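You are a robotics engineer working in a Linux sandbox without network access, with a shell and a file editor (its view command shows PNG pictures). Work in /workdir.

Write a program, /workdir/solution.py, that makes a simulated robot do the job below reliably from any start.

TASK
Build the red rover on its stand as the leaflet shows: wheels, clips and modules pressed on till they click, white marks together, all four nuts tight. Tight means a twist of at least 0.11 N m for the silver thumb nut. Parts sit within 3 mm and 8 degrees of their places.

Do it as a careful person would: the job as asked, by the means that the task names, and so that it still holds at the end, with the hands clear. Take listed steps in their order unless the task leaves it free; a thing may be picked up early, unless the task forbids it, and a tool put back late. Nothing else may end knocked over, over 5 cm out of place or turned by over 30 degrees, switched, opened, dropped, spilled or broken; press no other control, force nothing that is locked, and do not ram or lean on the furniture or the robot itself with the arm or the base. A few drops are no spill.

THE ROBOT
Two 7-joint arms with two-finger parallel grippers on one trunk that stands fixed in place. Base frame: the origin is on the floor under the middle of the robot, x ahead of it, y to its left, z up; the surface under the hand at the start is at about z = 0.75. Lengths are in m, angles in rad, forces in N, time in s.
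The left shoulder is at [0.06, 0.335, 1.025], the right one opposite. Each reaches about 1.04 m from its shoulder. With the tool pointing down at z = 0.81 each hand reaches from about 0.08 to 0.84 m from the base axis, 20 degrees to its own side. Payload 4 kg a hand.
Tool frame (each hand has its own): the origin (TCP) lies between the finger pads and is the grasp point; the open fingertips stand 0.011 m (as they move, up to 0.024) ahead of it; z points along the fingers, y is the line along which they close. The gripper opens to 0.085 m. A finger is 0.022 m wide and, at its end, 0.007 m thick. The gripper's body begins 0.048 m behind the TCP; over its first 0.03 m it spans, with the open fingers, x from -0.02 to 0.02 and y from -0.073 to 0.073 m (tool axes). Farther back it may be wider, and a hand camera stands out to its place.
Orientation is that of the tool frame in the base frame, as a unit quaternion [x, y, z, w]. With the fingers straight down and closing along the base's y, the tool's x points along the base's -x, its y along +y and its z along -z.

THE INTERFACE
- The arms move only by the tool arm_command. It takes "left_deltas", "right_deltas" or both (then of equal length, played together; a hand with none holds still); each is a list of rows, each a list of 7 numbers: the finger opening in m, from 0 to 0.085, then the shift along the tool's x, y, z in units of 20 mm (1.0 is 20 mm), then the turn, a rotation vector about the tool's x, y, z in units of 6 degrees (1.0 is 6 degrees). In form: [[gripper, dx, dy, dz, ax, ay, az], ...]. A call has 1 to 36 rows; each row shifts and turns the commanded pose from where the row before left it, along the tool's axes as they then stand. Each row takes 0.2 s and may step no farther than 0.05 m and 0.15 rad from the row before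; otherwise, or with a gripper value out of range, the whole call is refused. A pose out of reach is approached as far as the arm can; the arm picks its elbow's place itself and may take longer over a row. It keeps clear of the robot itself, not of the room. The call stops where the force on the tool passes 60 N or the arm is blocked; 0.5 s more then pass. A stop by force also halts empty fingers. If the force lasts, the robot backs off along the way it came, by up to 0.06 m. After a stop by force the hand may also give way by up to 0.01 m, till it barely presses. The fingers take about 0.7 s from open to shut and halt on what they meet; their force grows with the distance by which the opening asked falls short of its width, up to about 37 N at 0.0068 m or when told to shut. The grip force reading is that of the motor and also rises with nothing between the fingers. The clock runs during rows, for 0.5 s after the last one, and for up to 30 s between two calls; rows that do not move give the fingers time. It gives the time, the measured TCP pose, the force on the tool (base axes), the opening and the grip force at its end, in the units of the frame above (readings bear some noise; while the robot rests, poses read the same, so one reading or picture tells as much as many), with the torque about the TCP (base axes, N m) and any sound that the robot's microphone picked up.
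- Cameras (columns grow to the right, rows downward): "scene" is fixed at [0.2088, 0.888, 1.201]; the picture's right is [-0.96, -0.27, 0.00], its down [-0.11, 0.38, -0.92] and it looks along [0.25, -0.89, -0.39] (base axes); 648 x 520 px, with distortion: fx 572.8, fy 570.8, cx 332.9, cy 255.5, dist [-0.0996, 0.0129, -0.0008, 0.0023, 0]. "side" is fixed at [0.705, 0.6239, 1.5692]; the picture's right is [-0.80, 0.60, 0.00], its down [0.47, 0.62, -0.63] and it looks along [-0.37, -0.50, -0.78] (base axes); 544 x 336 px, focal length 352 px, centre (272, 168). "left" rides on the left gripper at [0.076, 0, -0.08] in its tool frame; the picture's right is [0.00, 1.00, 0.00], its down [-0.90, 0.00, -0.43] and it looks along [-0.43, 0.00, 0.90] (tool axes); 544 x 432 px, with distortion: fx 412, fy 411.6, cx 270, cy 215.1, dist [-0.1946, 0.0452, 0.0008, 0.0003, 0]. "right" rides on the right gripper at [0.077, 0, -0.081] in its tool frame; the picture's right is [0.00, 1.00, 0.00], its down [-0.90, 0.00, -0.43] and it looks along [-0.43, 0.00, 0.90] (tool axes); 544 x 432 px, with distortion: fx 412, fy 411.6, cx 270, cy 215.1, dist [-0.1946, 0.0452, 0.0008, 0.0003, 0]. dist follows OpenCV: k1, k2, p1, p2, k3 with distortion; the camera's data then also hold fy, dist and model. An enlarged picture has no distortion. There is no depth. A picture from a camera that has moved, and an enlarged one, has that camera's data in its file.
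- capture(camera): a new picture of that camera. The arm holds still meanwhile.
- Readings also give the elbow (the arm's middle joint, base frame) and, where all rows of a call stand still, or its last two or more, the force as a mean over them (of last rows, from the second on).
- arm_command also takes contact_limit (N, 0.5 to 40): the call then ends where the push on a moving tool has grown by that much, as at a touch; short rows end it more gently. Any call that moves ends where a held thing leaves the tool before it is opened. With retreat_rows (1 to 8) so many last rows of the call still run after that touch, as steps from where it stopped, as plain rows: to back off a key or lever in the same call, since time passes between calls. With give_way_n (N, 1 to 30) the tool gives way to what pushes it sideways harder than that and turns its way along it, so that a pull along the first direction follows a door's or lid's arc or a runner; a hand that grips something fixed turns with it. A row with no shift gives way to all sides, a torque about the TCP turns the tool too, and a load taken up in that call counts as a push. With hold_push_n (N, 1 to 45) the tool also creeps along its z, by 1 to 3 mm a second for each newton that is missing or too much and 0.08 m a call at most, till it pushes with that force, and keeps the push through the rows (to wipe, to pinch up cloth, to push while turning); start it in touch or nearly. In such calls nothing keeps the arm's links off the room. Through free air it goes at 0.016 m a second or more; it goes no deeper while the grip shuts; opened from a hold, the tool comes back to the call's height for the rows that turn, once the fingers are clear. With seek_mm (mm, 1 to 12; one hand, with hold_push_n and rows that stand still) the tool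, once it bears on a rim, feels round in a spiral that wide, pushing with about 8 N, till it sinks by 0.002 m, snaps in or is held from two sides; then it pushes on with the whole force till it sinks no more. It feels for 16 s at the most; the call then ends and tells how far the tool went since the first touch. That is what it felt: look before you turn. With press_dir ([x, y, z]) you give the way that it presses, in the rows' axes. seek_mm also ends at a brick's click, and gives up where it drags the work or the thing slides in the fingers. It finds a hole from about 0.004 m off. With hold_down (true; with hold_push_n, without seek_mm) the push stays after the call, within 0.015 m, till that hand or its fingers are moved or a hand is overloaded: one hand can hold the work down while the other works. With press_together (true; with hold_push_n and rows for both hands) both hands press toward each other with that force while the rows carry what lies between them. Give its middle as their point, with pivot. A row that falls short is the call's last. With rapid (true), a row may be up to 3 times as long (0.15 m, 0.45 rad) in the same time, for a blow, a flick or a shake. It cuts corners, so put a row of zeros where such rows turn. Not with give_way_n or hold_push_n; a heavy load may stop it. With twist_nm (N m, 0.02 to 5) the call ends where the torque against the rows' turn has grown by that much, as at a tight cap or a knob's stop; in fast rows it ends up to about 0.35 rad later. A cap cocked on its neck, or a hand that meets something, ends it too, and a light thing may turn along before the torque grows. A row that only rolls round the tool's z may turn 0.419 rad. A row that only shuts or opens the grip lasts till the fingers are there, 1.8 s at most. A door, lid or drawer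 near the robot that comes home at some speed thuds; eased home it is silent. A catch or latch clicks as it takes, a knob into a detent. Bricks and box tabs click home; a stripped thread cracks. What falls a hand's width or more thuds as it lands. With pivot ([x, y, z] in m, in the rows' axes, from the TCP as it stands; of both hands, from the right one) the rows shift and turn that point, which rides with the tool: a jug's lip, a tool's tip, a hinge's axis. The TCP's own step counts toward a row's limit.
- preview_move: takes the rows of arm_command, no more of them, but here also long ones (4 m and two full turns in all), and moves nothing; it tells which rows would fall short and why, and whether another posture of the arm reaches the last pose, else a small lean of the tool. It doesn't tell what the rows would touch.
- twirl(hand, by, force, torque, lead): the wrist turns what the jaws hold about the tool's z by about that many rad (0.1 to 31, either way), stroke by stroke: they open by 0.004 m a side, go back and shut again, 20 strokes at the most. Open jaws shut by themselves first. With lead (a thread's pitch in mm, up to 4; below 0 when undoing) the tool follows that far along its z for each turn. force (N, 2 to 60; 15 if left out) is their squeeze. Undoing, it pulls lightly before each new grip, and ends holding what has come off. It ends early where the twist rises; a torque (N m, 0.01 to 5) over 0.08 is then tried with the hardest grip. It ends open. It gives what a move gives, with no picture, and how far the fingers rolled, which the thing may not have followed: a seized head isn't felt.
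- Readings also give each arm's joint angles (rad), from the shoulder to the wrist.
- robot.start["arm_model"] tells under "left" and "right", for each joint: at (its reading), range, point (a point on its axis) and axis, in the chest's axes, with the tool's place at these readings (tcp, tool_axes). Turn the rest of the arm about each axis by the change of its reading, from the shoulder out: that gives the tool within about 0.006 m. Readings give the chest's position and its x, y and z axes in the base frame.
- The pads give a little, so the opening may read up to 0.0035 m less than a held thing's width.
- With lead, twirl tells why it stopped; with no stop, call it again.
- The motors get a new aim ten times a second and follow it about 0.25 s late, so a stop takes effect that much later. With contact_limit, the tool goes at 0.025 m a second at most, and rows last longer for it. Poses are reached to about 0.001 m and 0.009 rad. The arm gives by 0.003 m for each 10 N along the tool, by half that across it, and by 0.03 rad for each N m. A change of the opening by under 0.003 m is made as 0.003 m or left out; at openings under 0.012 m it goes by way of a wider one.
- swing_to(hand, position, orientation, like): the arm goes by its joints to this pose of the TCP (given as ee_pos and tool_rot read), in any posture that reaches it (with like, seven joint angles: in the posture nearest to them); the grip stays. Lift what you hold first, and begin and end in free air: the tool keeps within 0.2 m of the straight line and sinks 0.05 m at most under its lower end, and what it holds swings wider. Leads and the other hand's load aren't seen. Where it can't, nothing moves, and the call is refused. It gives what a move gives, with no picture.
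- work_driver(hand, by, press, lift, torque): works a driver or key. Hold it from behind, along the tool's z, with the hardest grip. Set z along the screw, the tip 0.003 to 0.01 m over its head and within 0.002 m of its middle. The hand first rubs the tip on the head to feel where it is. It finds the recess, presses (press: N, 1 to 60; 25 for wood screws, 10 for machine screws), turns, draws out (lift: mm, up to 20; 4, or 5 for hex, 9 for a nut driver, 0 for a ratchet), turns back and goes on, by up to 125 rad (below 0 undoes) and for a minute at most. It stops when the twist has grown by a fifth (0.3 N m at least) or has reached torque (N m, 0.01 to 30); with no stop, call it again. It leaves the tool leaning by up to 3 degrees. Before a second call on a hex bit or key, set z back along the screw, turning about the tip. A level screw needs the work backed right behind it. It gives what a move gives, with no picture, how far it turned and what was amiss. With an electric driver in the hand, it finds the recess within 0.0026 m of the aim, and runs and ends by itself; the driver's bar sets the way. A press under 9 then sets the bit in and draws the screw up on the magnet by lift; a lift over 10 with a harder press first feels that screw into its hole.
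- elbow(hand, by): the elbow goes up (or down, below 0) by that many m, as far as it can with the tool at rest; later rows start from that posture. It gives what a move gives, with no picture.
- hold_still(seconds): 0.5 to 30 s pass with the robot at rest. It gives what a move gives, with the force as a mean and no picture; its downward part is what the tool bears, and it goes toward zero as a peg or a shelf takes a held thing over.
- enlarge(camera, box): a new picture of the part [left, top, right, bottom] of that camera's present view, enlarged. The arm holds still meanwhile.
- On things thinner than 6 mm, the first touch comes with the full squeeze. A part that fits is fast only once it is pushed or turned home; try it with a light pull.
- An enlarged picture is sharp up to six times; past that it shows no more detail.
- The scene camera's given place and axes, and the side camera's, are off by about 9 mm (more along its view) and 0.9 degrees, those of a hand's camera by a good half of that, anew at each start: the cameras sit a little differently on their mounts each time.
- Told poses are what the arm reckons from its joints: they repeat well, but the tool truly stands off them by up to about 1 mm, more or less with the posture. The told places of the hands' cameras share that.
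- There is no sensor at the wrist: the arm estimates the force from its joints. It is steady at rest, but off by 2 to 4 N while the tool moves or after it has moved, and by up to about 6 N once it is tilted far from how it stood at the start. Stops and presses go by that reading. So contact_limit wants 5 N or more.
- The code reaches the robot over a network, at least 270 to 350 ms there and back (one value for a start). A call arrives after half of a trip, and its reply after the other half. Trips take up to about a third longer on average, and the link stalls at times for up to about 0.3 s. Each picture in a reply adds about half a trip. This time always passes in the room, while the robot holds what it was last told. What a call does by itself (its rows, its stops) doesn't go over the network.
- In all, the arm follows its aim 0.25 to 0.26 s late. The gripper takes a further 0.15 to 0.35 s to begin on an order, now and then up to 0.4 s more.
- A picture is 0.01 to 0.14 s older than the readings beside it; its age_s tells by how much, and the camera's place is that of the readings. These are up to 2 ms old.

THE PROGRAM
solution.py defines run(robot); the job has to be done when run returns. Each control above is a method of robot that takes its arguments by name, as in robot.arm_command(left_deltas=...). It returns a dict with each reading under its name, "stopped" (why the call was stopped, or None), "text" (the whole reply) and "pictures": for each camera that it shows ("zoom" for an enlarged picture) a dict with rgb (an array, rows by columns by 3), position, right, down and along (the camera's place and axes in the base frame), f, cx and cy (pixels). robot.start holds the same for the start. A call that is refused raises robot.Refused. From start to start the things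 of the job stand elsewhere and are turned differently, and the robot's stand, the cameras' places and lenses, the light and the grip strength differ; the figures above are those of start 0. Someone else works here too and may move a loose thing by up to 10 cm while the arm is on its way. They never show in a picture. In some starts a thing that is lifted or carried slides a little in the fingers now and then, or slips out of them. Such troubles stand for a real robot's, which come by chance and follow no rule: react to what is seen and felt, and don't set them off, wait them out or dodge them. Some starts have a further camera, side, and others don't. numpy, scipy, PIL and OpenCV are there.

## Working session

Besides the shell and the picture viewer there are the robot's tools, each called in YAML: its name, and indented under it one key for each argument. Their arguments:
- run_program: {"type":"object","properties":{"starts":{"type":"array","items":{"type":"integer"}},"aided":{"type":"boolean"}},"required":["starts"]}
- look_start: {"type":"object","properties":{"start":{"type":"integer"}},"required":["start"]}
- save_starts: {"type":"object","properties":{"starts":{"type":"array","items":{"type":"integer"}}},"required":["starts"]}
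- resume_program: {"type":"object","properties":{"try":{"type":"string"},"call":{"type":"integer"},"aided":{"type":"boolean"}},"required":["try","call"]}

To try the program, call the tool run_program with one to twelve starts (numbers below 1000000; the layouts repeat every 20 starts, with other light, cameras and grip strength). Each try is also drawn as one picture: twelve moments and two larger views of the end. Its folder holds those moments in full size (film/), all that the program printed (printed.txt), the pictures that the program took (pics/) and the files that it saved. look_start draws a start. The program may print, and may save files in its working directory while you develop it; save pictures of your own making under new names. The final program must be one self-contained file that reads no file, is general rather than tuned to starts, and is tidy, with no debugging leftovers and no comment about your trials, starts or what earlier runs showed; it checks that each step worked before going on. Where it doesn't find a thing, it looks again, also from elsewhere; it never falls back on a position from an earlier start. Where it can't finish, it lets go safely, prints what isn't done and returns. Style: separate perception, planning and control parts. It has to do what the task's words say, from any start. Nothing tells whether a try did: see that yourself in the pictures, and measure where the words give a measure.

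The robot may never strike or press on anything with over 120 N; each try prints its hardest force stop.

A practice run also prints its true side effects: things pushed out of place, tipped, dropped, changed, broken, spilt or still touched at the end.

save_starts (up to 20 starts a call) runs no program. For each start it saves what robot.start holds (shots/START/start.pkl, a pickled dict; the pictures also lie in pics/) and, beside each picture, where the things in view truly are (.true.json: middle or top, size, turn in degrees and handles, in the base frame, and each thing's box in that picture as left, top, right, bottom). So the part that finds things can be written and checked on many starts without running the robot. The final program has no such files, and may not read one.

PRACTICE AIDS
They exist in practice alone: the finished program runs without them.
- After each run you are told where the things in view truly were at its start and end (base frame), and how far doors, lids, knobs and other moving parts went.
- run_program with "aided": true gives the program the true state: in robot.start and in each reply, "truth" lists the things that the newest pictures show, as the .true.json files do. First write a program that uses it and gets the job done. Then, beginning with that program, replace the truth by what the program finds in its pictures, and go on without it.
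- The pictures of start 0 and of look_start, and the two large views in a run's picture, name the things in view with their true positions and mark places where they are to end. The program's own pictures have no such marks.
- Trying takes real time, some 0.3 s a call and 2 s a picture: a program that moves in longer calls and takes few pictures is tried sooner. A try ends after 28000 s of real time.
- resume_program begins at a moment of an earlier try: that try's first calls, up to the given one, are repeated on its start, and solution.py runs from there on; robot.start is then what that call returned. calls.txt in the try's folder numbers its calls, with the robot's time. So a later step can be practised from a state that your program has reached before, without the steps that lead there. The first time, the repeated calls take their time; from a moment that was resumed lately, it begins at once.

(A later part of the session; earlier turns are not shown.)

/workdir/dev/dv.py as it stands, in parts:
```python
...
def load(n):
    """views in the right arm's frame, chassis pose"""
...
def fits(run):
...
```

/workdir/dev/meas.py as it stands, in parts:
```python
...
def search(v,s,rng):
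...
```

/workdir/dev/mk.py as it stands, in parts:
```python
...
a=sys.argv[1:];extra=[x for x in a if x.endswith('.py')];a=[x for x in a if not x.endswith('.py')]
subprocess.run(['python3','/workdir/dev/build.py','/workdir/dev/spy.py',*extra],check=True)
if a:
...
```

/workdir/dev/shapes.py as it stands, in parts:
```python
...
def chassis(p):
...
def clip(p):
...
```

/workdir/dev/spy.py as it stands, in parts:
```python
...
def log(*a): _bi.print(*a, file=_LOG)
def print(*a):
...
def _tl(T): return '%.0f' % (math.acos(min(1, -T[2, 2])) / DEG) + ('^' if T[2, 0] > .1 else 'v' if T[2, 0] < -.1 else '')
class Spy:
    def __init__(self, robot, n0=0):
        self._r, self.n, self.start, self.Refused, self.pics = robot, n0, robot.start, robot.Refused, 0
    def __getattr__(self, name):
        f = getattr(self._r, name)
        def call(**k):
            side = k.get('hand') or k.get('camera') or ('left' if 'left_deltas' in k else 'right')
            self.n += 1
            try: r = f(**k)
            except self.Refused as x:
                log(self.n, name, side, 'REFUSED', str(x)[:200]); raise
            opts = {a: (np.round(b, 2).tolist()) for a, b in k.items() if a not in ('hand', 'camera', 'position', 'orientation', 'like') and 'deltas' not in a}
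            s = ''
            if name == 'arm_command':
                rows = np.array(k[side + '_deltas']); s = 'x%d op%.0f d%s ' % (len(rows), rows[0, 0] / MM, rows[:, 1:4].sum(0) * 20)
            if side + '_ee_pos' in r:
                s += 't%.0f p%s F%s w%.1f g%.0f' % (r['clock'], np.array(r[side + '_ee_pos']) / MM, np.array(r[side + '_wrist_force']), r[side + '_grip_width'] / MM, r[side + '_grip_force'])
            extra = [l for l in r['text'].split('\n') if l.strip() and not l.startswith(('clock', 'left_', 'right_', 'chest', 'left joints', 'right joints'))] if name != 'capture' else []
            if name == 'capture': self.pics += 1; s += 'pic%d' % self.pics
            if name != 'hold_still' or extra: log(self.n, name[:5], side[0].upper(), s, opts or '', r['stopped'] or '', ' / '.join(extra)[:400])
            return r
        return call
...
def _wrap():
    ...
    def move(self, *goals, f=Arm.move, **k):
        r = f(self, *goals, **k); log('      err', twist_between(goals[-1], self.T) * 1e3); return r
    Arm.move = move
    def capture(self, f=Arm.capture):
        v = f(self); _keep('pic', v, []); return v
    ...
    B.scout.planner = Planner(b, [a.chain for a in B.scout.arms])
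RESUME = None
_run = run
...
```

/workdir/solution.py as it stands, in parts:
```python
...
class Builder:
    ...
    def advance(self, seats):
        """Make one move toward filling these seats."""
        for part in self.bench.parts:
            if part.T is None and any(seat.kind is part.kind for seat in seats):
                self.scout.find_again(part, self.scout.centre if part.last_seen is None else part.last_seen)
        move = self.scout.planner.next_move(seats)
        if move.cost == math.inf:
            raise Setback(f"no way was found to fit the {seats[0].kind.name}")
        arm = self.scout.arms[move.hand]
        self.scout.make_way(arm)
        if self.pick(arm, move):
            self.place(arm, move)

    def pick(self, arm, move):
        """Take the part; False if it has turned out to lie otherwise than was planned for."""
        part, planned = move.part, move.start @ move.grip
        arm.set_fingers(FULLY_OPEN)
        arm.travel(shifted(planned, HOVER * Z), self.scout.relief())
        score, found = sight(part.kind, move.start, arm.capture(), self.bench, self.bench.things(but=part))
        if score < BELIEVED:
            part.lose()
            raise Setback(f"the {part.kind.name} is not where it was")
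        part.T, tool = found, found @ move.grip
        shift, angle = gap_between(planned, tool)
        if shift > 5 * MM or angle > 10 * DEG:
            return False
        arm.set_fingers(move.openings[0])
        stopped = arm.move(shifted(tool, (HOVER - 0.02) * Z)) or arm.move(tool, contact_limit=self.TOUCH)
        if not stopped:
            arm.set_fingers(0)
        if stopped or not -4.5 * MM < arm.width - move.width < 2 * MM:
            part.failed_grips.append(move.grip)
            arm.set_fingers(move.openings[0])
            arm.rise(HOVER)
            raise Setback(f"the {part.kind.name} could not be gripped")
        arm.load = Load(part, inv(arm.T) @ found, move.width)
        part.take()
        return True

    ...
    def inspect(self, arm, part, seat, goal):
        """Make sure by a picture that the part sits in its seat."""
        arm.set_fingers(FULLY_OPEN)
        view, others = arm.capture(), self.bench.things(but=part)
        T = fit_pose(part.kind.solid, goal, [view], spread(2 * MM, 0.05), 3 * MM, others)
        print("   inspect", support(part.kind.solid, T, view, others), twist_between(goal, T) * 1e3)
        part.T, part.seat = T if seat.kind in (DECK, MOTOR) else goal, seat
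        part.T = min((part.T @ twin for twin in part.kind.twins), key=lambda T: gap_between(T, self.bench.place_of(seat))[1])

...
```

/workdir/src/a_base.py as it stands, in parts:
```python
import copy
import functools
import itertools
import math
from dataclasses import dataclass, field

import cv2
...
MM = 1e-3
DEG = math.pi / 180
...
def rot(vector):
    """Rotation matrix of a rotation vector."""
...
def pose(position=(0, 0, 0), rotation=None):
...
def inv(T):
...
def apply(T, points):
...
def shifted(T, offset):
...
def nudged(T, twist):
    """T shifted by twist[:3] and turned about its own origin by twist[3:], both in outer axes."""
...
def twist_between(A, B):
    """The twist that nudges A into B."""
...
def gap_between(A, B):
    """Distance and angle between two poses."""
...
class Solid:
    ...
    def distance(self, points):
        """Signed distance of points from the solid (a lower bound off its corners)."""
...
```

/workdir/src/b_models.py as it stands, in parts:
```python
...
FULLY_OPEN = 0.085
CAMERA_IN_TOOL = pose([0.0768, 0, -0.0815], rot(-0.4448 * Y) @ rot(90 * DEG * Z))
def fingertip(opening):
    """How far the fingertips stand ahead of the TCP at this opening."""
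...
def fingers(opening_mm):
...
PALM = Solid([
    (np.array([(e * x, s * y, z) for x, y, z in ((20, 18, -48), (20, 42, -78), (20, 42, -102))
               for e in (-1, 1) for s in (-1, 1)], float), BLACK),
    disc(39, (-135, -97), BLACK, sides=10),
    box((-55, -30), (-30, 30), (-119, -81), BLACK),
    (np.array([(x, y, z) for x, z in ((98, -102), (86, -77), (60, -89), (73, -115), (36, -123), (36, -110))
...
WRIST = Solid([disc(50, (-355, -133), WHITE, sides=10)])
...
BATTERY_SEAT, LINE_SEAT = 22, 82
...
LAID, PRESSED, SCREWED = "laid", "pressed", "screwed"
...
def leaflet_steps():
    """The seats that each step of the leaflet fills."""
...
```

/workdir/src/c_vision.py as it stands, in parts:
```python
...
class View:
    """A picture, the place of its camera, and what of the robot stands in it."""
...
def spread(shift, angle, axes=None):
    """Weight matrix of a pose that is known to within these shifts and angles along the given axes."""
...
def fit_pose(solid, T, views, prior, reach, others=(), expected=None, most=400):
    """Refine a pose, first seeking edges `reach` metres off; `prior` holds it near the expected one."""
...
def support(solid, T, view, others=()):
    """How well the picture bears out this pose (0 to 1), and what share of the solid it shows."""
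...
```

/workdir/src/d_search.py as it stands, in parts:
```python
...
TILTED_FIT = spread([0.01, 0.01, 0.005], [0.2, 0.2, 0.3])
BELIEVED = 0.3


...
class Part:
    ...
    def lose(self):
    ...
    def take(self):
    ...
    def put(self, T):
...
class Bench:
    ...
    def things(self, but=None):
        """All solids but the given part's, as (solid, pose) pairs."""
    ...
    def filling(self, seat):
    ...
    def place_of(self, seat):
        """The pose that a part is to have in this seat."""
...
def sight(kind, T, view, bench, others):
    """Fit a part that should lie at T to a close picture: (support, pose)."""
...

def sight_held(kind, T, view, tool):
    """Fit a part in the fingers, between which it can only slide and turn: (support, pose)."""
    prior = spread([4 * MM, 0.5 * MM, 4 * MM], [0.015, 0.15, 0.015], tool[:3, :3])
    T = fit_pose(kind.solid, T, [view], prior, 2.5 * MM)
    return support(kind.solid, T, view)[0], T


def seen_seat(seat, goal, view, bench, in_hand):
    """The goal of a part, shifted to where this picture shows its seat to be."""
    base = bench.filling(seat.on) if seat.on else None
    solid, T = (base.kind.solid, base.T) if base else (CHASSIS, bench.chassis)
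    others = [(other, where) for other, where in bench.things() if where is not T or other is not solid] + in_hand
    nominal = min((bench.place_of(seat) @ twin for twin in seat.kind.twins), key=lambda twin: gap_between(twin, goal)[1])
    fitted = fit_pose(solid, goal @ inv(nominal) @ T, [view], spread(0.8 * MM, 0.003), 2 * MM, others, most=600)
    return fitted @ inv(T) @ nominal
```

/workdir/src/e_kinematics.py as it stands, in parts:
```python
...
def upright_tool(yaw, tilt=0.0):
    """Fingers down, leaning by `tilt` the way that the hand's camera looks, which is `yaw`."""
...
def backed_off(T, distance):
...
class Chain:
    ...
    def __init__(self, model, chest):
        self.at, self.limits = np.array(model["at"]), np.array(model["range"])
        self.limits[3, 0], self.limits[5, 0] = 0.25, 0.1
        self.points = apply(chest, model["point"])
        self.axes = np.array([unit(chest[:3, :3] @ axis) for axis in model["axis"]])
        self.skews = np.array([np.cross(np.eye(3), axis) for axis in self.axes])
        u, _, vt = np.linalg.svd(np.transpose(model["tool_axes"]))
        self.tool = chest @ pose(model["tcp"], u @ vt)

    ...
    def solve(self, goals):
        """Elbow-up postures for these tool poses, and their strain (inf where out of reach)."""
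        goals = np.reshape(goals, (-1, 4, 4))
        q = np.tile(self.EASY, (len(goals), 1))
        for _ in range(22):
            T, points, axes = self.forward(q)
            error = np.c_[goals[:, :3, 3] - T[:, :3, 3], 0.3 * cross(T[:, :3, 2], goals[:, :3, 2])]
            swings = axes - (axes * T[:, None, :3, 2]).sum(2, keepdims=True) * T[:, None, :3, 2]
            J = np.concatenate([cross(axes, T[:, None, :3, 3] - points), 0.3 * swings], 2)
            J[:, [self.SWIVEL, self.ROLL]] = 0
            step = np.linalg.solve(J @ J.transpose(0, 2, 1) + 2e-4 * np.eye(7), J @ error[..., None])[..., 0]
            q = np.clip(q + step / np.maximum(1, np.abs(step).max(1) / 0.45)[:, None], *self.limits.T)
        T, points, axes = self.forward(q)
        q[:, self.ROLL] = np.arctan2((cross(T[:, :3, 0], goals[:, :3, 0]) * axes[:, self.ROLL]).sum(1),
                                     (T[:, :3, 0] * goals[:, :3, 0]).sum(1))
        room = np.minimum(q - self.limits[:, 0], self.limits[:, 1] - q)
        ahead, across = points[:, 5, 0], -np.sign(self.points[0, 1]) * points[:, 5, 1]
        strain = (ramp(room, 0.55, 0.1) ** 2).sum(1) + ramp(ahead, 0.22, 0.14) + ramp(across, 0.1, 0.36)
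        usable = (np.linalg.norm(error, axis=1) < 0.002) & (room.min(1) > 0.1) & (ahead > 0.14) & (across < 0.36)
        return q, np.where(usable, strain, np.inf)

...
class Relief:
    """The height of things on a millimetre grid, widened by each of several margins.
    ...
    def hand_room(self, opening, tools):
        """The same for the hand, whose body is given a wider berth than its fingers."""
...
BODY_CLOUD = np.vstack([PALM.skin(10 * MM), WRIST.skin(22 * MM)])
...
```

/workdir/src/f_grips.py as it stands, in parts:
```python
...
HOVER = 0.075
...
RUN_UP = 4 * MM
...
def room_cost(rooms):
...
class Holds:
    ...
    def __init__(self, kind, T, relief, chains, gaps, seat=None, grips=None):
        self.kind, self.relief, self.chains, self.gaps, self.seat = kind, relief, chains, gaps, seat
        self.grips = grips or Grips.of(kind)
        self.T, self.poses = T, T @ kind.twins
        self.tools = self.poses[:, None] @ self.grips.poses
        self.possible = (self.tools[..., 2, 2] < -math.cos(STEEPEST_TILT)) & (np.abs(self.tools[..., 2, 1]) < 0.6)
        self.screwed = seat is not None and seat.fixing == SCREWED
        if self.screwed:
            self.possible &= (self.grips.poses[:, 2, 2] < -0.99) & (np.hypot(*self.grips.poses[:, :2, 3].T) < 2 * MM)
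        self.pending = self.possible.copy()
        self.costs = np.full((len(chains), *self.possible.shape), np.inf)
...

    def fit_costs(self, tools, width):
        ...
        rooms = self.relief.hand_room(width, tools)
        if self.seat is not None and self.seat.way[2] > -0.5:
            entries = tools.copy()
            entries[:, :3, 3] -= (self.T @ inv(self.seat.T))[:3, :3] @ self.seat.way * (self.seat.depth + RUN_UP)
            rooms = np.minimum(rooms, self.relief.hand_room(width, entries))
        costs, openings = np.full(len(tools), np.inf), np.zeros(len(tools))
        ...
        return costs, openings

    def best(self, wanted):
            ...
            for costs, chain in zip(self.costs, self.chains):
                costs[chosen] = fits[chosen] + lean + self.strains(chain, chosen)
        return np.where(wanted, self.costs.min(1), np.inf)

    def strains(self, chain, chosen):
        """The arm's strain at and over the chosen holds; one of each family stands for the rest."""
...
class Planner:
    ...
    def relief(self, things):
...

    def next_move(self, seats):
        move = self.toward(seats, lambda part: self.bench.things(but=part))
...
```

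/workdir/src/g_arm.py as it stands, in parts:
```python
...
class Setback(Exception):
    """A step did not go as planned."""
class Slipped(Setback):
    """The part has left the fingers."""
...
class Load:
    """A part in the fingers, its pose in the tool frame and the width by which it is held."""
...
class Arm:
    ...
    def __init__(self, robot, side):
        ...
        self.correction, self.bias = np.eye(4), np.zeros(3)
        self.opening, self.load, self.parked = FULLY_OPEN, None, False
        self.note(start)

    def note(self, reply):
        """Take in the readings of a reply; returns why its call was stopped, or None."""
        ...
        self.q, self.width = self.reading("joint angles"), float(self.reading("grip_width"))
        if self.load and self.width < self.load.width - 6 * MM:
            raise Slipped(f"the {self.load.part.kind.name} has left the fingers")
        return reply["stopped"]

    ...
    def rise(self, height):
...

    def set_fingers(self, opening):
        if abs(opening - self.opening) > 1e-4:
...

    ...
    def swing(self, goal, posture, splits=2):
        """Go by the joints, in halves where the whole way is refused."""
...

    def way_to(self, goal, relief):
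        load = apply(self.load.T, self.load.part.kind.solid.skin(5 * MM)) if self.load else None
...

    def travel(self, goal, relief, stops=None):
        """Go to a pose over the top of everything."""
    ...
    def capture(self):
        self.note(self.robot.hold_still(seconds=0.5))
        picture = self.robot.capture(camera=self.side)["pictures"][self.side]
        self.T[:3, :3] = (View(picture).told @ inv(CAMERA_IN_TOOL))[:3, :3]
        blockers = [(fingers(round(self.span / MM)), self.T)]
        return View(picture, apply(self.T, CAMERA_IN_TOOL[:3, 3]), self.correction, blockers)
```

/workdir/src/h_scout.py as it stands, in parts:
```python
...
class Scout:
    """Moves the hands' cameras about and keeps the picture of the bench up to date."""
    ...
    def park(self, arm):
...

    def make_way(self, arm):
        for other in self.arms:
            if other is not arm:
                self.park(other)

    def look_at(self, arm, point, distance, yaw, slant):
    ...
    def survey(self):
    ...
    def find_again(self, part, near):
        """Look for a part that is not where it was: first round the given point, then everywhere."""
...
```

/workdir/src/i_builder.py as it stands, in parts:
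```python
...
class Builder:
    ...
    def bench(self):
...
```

```bash
cd /workdir; python3 - <<'E'
p='src/g_arm.py';t=open(p).read()
t=t.replace('''        self.opening, self.load, self.parked = FULLY_OPEN, None, False
''','''        self.opening, self.load, self.parked, self.clicked = FULLY_OPEN, None, False, False
''')
t=t.replace('''        if self.load and self.width < self.load.width - 6 * MM:
            raise Slipped(f"the {self.load.part.kind.name} has left the fingers")
''','''        self.clicked |= bool(re.search(r"heard:.*(snap|click)", reply["text"]))
        if self.load and self.width < self.load.width - 6 * MM:
            raise Slipped(f"the {self.load.part.kind.name} has left the fingers")
''')
t=t.replace('''    def set_fingers(self, opening):''','''    def rest(self, seconds=0.5):
        self.note(self.robot.hold_still(seconds=seconds))

    def relax(self):
        """Stop pushing: make the pose that the hand has the one that it aims at."""
        self.swing(self.T, self.q, splits=0)

    def set_fingers(self, opening):''')
t=t.replace('''        self.note(self.robot.hold_still(seconds=0.5))
        picture =''','''        self.rest()
        picture =''')
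t=t.replace('''    def way_to(self, goal, relief):''','''    def solids(self):
        """The hand as (solid, pose) pairs."""
        return [(solid, self.T) for solid in (fingers(round(self.span / MM)), PALM, WRIST)]

    def way_to(self, goal, relief):''')
t=t.replace('''        blockers = [(fingers(round(self.span / MM)), self.T)]
        return View(picture, apply(self.T, CAMERA_IN_TOOL[:3, 3]), self.correction, blockers)''','''        return View(picture, apply(self.T, CAMERA_IN_TOOL[:3, 3]), self.correction, self.solids()[:1])''')
open(p,'w').write(t)

p='src/a_base.py';t=open(p).read()
t=t.replace("import math\n","import math\nimport re\n")
open(p,'w').write(t)

p='src/f_grips.py';t=open(p).read()
t=t.replace('''        if self.seat is not None and self.seat.way[2] > -0.5:
            entries = tools.copy()
            entries[:, :3, 3] -= (self.T @ inv(self.seat.T))[:3, :3] @ self.seat.way * (self.seat.depth + RUN_UP)
''','''        if self.sideways:
            entries = tools.copy()
            entries[:, :3, 3] -= self.way * (self.seat.depth + RUN_UP)
''')
t=t.replace('''        self.screwed = seat is not None and seat.fixing == SCREWED
''','''        self.way = -Z if seat is None else (T @ inv(seat.T))[:3, :3] @ seat.way
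        self.sideways, self.screwed = self.way[2] > -0.5, seat is not None and seat.fixing == SCREWED
''')
t=t.replace('''                costs[chosen] = fits[chosen] + lean + self.strains(chain, chosen)
''','''                if not self.sideways or self.way[1] * chain.side < 0:
                    costs[chosen] = fits[chosen] + lean + self.strains(chain, chosen)
''')
t=t.replace('''    def next_move(self, seats):''','''    def holding_pose(self, chain, other_hand):
        """Where shut fingertips can bear on the chassis, leaning away from the other hand; None if nowhere."""
        tools = np.array([backed_off(pose(apply(self.bench.chassis, [x * MM, 0, 0]),
                                          rot(-chain.side * tilt * DEG * X) @ upright_tool(yaw * DEG)), fingertip(0))
                          for x in (-55, -35, BATTERY_SEAT) for tilt in (20, 30) for yaw in range(0, 360, 45)])
        lifted = np.array([shifted(T, 0.009 * Z) for T in tools])
        costs = (room_cost(self.relief(self.bench.things()).hand_room(0, lifted)) + chain.solve(tools)[1]
                 + np.repeat([0, 0.1, 0.3], len(tools) // 3))
        for gap in (0.02, 0.04):
            costs += room_cost(Relief([(solid, shifted(T, chain.side * gap * Y)) for solid, T in other_hand])
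                               .hand_room(0, lifted)).clip(0, 2 / gap * 0.02)
        return tools[costs.argmin()] if np.isfinite(costs.min()) else None

    def next_move(self, seats):''')
open(p,'w').write(t)

p='src/e_kinematics.py';t=open(p).read()
t=t.replace('''        self.points = apply(chest, model["point"])
''','''        self.points = apply(chest, model["point"])
        self.side = np.sign(self.points[0, 1])
''')
t=t.replace("-np.sign(self.points[0, 1]) * points[:, 5, 1]","-self.side * points[:, 5, 1]")
open(p,'w').write(t)
E
```

```text
(no output)
```

```bash
cd /workdir; python3 - <<'E'
p='src/f_grips.py';t=open(p).read()
a=t.index("        lifted = np.array([shifted(T, 0.009 * Z) for T in tools])");b=t.index("        return tools[costs.argmin()] if np")
t=t[:a]+'''        rooms = self.relief(self.bench.things()).hand_room(0, [shifted(T, 0.009 * Z) for T in tools])
        gaps = np.array([min(solid.distance(apply(inv(where) @ T, BODY_CLOUD[::5])).min() for solid, where in other_hand)
                         for T in tools])
        costs = room_cost(rooms) + room_cost(gaps / (8 * MM) - 2) + chain.solve(tools)[1]
'''+t[b:]
t=t.replace("for x in (-55, -35, BATTERY_SEAT) for tilt in (20, 30) for yaw in range(0, 360, 45)])","for x in (-55, -35) for tilt in (10, 20, 30) for yaw in range(0, 360, 30)])")
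open(p,'w').write(t)

p='src/d_search.py';t=open(p).read()
a=t.index("def sight_held(");b=t.index("def seen_seat(")
t=t[:a]+'''def sight_held(kind, T, view, tool):
    """Fit a part in the fingers, between which it can only slide and turn: (support, pose)."""
    def fitted(start, slide, angle, reach):
        prior = spread([slide, 0.4 * MM, slide], [0.012, angle, 0.012], tool[:3, :3])
        found = fit_pose(kind.solid, start, [view], prior, reach)
        return support(kind.solid, found, view)[0], found

    score, steady = fitted(T, 0.6 * MM, 0.03, 2 * MM)
    middle = apply(T, kind.solid.middle)
    if score > SURE and np.linalg.norm(apply(steady, kind.solid.middle) - middle) < MM:
        return score, steady
    slides = [shifted(T, -drop * Z) for drop in np.arange(0, 13, 3) * MM]
    starts = [pose(tool[:3, 3], rot(angle * DEG * tool[:3, 1])) @ shifted(slid, -tool[:3, 3])
              for slid in slides for angle in (0, -10, 10, -22, 22)]
    return max([(score + 0.03, steady)] + [fitted(start, 2 * MM, 0.1, 2.5 * MM) for start in starts],
               key=lambda pair: pair[0])


'''+t[b:]
t=t.replace("BELIEVED = 0.3\n","BELIEVED, SURE = 0.3, 0.45\n")
open(p,'w').write(t)
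E
cat > src/i_builder.py <<'E'
from h_scout import *


# ======================================================================================
# Control: putting a held part into its seat
# ======================================================================================

class Fitting:
    """One try at bringing the part in an arm's fingers from just outside its seat into it."""

    TOUCH, LIGHT_PUSH, PUSHES, HOLD_DOWN = 10, 12, (22, 34, 45), 42
    ENTERED, NEARLY_ENTERED, HOME = 2.8 * MM, 4.8 * MM, 2 * MM
    PITCH, TIGHT = 1.0, 0.2

    def __init__(self, scout, arm, seat, tool, way):
        self.scout, self.arm, self.seat, self.tool, self.way = scout, arm, seat, tool, way

    @property
    def missing(self):
        """How far the hand still is from where it stands when the part is home."""
        return (self.tool[:3, 3] - self.arm.T[:3, 3]) @ self.way

    def carry_out(self):
        """Whether the part has gone home."""
        self.arm.clicked = False
        return {LAID: self.lay, PRESSED: self.press, SCREWED: self.screw}[self.seat.fixing]()

    def feed(self, depth):
        """Go in till the part is within `depth` of home, feeling for the opening where it meets a rim."""
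        self.arm.move(shifted(self.tool, MM * self.way), contact_limit=self.TOUCH)
        for _ in range(3):
            if self.missing < depth or self.arm.clicked:
                return True
            before = self.missing
            self.arm.press(self.way, self.LIGHT_PUSH, 3, seek_mm=3)
            self.arm.relax()
            if self.missing > before - MM:
                return False
            if self.missing > depth:
                self.arm.move(shifted(self.arm.T, (self.missing + MM) * self.way), contact_limit=self.TOUCH)
        return self.missing < depth

    def lay(self):
        return self.feed(self.HOME)

    def press(self):
        if not self.feed(self.ENTERED) and self.missing > self.NEARLY_ENTERED:
            return False
        with self.chassis_held() if self.way[2] > -0.5 and not self.arm.clicked else contextlib.nullcontext():
            for force in self.PUSHES:
                if not self.arm.clicked and self.missing > -0.005:
                    self.arm.press(self.way, force, 6)
            self.arm.relax()
        return self.arm.clicked

    @contextlib.contextmanager
    def chassis_held(self):
        """The other hand holds the chassis down meanwhile, so that a push from the side cannot shift it."""
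        helper = self.scout.other(self.arm)
        goal = self.scout.planner.holding_pose(helper.chain, self.arm.solids())
        if goal is None:
            raise Setback("the chassis cannot be held")
        helper.set_fingers(0)
        helper.travel(shifted(goal, HOVER * Z), self.scout.relief())
        try:
            if helper.move(shifted(goal, 0.015 * Z)):
                raise Setback("the chassis cannot be held")
            helper.move(shifted(goal, -3 * MM * Z), contact_limit=self.TOUCH)
            helper.press(-Z, self.HOLD_DOWN, 8, hold_down=True)
            yield
        finally:
            helper.relax()
            helper.rise(HOVER)
            self.scout.park(helper)

    def screw(self):
        if not self.feed(self.seat.depth - 1.5 * MM):
            return False
        arm = self.arm
        load, arm.load = arm.load, None
        for _ in range(3):
            arm.note(arm.robot.twirl(hand=arm.side, by=31, force=15, torque=self.TIGHT, lead=self.PITCH))
            if "twist" in arm.reply["text"]:
                break
        arm.opening = arm.width
        load.width = arm.width
        arm.load = load
        return True


# ======================================================================================
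# Control: building the rover
# ======================================================================================

class Builder:
    TOUCH = 8
    TRIES_AT_SEAT, MOVES_A_PART, SPARE_MOVES = 3, 4, 8

    def __init__(self, robot):
        self.scout, self.steps = Scout(robot), leaflet_steps()

    @property
    def bench(self):
        return self.scout.bench

    def open_seats(self, step):
        return [seat for seat in step if not (self.bench and self.bench.filling(seat))]

    def build(self):
        if self.scout.planner is None:
            self.scout.survey()
        for step in self.steps:
            moves_left = self.MOVES_A_PART * len(step) + self.SPARE_MOVES
            while seats := self.open_seats(step):
                if not moves_left:
                    raise Setback(f"the {seats[0].kind.name} could not be fitted")
                moves_left -= 1
                try:
                    self.advance(seats)
                except Setback as setback:
                    self.report(setback)

    def report(self, setback):
        print(f"Trying again: {setback}.")

    def advance(self, seats):
        """Make one move toward filling these seats."""
        for part in self.bench.parts:
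            if part.T is None and any(seat.kind is part.kind for seat in seats):
                self.scout.find_again(part, self.scout.centre if part.last_seen is None else part.last_seen)
        move = self.scout.planner.next_move(seats)
        if move.cost == math.inf:
            raise Setback(f"no way was found to fit the {seats[0].kind.name}")
        arm = self.scout.arms[move.hand]
        self.scout.make_way(arm)
        if self.pick(arm, move):
            try:
                self.deliver(arm, move)
            except Setback:
                self.empty_hand(arm, move)
                raise

    def pick(self, arm, move):
        """Take the part; False if it has turned out to lie otherwise than was planned for."""
        part, planned = move.part, move.start @ move.grip
        arm.set_fingers(FULLY_OPEN)
        arm.travel(shifted(planned, HOVER * Z), self.scout.relief())
        score, found = sight(part.kind, move.start, arm.capture(), self.bench, self.bench.things(but=part))
        if score < BELIEVED:
            part.lose()
            raise Setback(f"the {part.kind.name} is not where it was")
        part.T, tool = found, found @ move.grip
        shift, angle = gap_between(planned, tool)
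        if shift > 5 * MM or angle > 10 * DEG:
            return False
        arm.set_fingers(move.openings[0])
        stopped = arm.move(shifted(tool, 0.05 * Z)) or arm.move(tool, contact_limit=self.TOUCH)
        if not stopped:
            arm.set_fingers(0)
        if stopped or not -3.5 * MM < arm.width - move.width < 2 * MM:
            part.failed_grips.append(move.grip)
            arm.set_fingers(move.openings[0])
            arm.rise(HOVER)
            raise Setback(f"the {part.kind.name} could not be gripped")
        held = inv(move.grip)
        arm.load = Load(part, nudged(held, twist_between(held, inv(arm.T) @ found) * [1, 0, 1, 0, 1, 0]), move.width)
        move.start = found
        part.take()
        return True

    def deliver(self, arm, move):
        """Bring the held part to its seat, or to the spot where it is to be gripped anew."""
        part, seat = move.part, move.seat
        if seat is None:
            return self.put_down(arm, move.goal, move.openings[1])
        way = self.bench.chassis[:3, :3] @ seat.way
        run_in, goal = -way * (RUN_UP + seat.depth), move.goal
        arm.travel(shifted(goal @ inv(arm.load.T), run_in + 0.03 * Z), self.scout.relief())
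        goal = self.line_up(arm, seat, goal, run_in)
        for _ in range(self.TRIES_AT_SEAT):
            goal = self.line_up(arm, seat, goal, run_in)
            tool = goal @ inv(arm.load.T)
            if Fitting(self.scout, arm, seat, tool, way).carry_out():
                self.release(arm, move.openings[1])
                return self.inspect(arm, part, seat, goal)
            arm.move(shifted(arm.T, way * ((tool[:3, 3] + run_in - arm.T[:3, 3]) @ way)))
        raise Setback(f"the {part.kind.name} would not go home")

    def line_up(self, arm, seat, goal, run_in):
        """Look at the held part and its seat and bring the one before the other; returns the goal as now seen."""
        view, load = arm.capture(), arm.load
        score, T = sight_held(load.part.kind, arm.T @ load.T, view, arm.T)
        if score < BELIEVED:
            raise Setback(f"the {load.part.kind.name} has shifted in the fingers")
        load.T = inv(arm.T) @ T
        goal = seen_seat(seat, goal, view, self.bench, [(load.part.kind.solid, T)])
        entry = shifted(goal @ inv(load.T), run_in)
        shift, angle = gap_between(arm.T, entry)
        if shift > 0.7 * MM or angle > 0.008:
            if arm.move(*([shifted(entry, 0.015 * Z)] if shift > 0.02 else []), entry):
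                raise Setback(f"the {arm.side} arm was stopped before the seat")
        return goal

    def put_down(self, arm, goal, opening):
        load = arm.load
        arm.travel(shifted(goal @ inv(load.T), 0.04 * Z), self.scout.relief())
        score, T = sight_held(load.part.kind, arm.T @ load.T, arm.capture(), arm.T)
        if score > BELIEVED:
            load.T = inv(arm.T) @ T
        tool = goal @ inv(load.T)
        arm.move(shifted(tool, 0.02 * Z))
        arm.move(shifted(tool, -0.5 * MM * Z), contact_limit=6)
        self.release(arm, opening)

    def release(self, arm, opening):
        load, arm.load = arm.load, None
        load.part.put(arm.T @ load.T)
        arm.set_fingers(opening)
        arm.rise(HOVER)

    def empty_hand(self, arm, move):
        """After a setback, put the part back where it was taken from, unless it has fallen already."""
        try:
            if arm.load:
                arm.rest(1)
                self.put_down(arm, move.start, move.openings[0])
        except Slipped:
            load, arm.load = arm.load, None
            load.part.put(arm.T @ load.T)
            load.part.lose()
            arm.rise(0.04)

    def inspect(self, arm, part, seat, goal):
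        """Make sure by a picture that the part sits in its seat."""
        arm.set_fingers(FULLY_OPEN)
        view, others = arm.capture(), self.bench.things(but=part)
        T = fit_pose(part.kind.solid, goal, [view], spread(MM, 0.02), 2 * MM, others)
        print("   inspect", support(part.kind.solid, T, view, others), twist_between(goal, T) * 1e3)
        part.T, part.seat = self.bench.place_of(seat), seat


def run(robot):
    builder = Builder(robot)
    builder.build()
    for arm in builder.scout.arms:
        builder.scout.park(arm)
E
python3 - <<'E'
p='/workdir/src/a_base.py';t=open(p).read()
t=t.replace("import copy\n","import contextlib\nimport copy\n");open(p,'w').write(t)
p='/workdir/src/h_scout.py';t=open(p).read()
t=t.replace('''    def make_way(self, arm):
        for other in self.arms:
            if other is not arm:
                self.park(other)
''','''    def other(self, arm):
        return self.arms[arm is self.arms[0]]

    def make_way(self, arm):
        self.park(self.other(arm))
''');open(p,'w').write(t)
p='/workdir/dev/spy.py';t=open(p).read()
t=t.replace("opts = {a: (np.round(b, 2).tolist()) for","opts = {a: (np.round(np.array(b, float), 2).tolist()) for")
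t=t.replace("""if l.strip() and not l.startswith(('clock', 'left_', 'right_', 'chest', 'left joints', 'right joints'))]""","""if l.strip() and not l.startswith(('clock', 'left_', 'right_', 'chest', 'left joints', 'right joints')) and l != r['stopped']]""")
t=t.replace("""r['stopped'] or '', ' / '.join(extra)[:400])""","""_short(r['stopped'] or ''), ' / '.join(extra)[:400])""")
t=t.replace("class Spy:","""def _short(s):
    return re.sub(r'; the commanded pose.*| \\((left|right) hand\\)', '', s).replace('the force on the tool changed by as much as was asked', 'TOUCH')
class Spy:""")
t=t.replace("""    def capture(self, f=Arm.capture):""","""    def carry_out(self, f=Fitting.carry_out):
        r = f(self); log('   FIT', self.seat.kind.name, r, 'missing %.1f' % (self.missing / MM), 'off', (self.arm.T[:3, 3] - self.tool[:3, 3]) / MM); return r
    Fitting.carry_out = carry_out
    def report(self, setback, f=Builder.report):
        f(self, setback); self.fails = getattr(self, 'fails', 0) + 1
        if self.fails >= FAILS: raise SystemExit
    Builder.report = report
    def capture(self, f=Arm.capture):""")
t=t.replace("RESUME = None","FAILS = 3\nRESUME = None")
t=t.replace("r = f(self, *goals, **k); log('      err', twist_between(goals[-1], self.T) * 1e3); return r","r = f(self, *goals, **k); e = twist_between(goals[-1], self.T) * 1e3\n        if k or np.abs(e[:3]).max() > 1.5: log('      err', e)\n        return r")
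open(p,'w').write(t)
E
cd /workdir; cp runs/012_start0/states.pkl /tmp/s12.pkl; python3 -c "
import pickle;print(sorted(pickle.load(open('runs/013_start0/states.pkl','rb'))))"; python3 dev/mk.py 012 119
```

```text
[120, 145, 171]
2236 lines
```

resume_program:
  try: "012_start0"
  call: 119

```text
start 0: the program ran to its end; ended at 892 s after 270 calls; force stops 0; side effects: none; picture: runs/014_start0/film.png
truly, at the start (base frame, m): gear motor middle [0.303, 0.011, 0.77], turned 82.0 degrees; gear motor middle [0.539, 0.11, 0.775], turned -70.0 degrees; rover battery middle [0.465, 0.185, 0.766], turned 180.0 degrees; deck spacer middle [0.505, 0.408, 0.771], turned -57.0 degrees; deck spacer middle [0.396, 0.436, 0.771], turned -84.0 degrees; deck spacer middle [0.469, 0.256, 0.776], turned 40.0 degrees; deck spacer middle [0.478, 0.294, 0.776], turned 83.0 degrees; rover deck middle [0.557, -0.402, 0.777], turned 80.0 degrees; drive wheel middle [0.384, -0.17, 0.766], turned -70.0 degrees; drive wheel middle [0.441, 0.11, 0.766], turned 32.0 degrees; motor clip middle [0.317, -0.204, 0.766], turned -105.0 degrees; motor clip middle [0.316, -0.07, 0.766], turned -104.0 degrees; silver thumb nut middle [0.635, 0.33, 0.757], turned -138.0 degrees; silver thumb nut middle [0.496, 0.359, 0.762], turned -88.0 degrees; silver thumb nut middle [0.661, 0.243, 0.757], turned 122.0 degrees; silver thumb nut middle [0.359, 0.296, 0.762], turned -14.0 degrees
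truly, at the end (base frame, m): gear motor middle [0.495, -0.087, 0.792], turned -180.0 degrees; gear motor middle [0.494, 0.026, 0.792], turned -180.0 degrees; rover battery middle [0.47, 0.185, 0.766], turned -179.0 degrees; deck spacer middle [0.505, 0.408, 0.771], turned -57.0 degrees; deck spacer middle [0.396, 0.436, 0.771], turned -84.0 degrees; deck spacer middle [0.47, 0.255, 0.776], turned 40.0 degrees; deck spacer middle [0.479, 0.293, 0.776], turned 83.0 degrees; rover deck middle [0.558, -0.403, 0.777], turned 80.0 degrees; drive wheel middle [0.516, -0.108, 0.791], turned -10.0 degrees; drive wheel middle [0.516, 0.046, 0.791], turned 170.0 degrees; motor clip middle [0.497, 0.015, 0.795], turned 0.0 degrees; motor clip middle [0.497, -0.077, 0.795], turned -179.0 degrees; silver thumb nut middle [0.635, 0.33, 0.757], turned -138.0 degrees; silver thumb nut middle [0.497, 0.358, 0.762], turned -88.0 degrees; silver thumb nut middle [0.661, 0.243, 0.757], turned 122.0 degrees; silver thumb nut middle [0.36, 0.295, 0.762], turned -14.0 degrees
Trying again: the battery would not go home.
Trying again: the battery would not go home.
Trying again: the battery would not go home.
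CRASH ast):
  File "solution.py", line 2229, in run
    try: _run(SPY)
         ~~~~^^^^^
  File "solution.py", line 2125, in run
    builder.build()
    ~~~~~~~~~~~~~^^
  File "solution.py", line 2002, in build
    self.report(setback)
    ~~~~~~~~~~~^^^^^^^^^
  File "solution.py", line 2194, in report
    if self.fails >= FAILS: raise SystemExit
                            ^^^^^^^^^^^^^^^^
SystemExit
```

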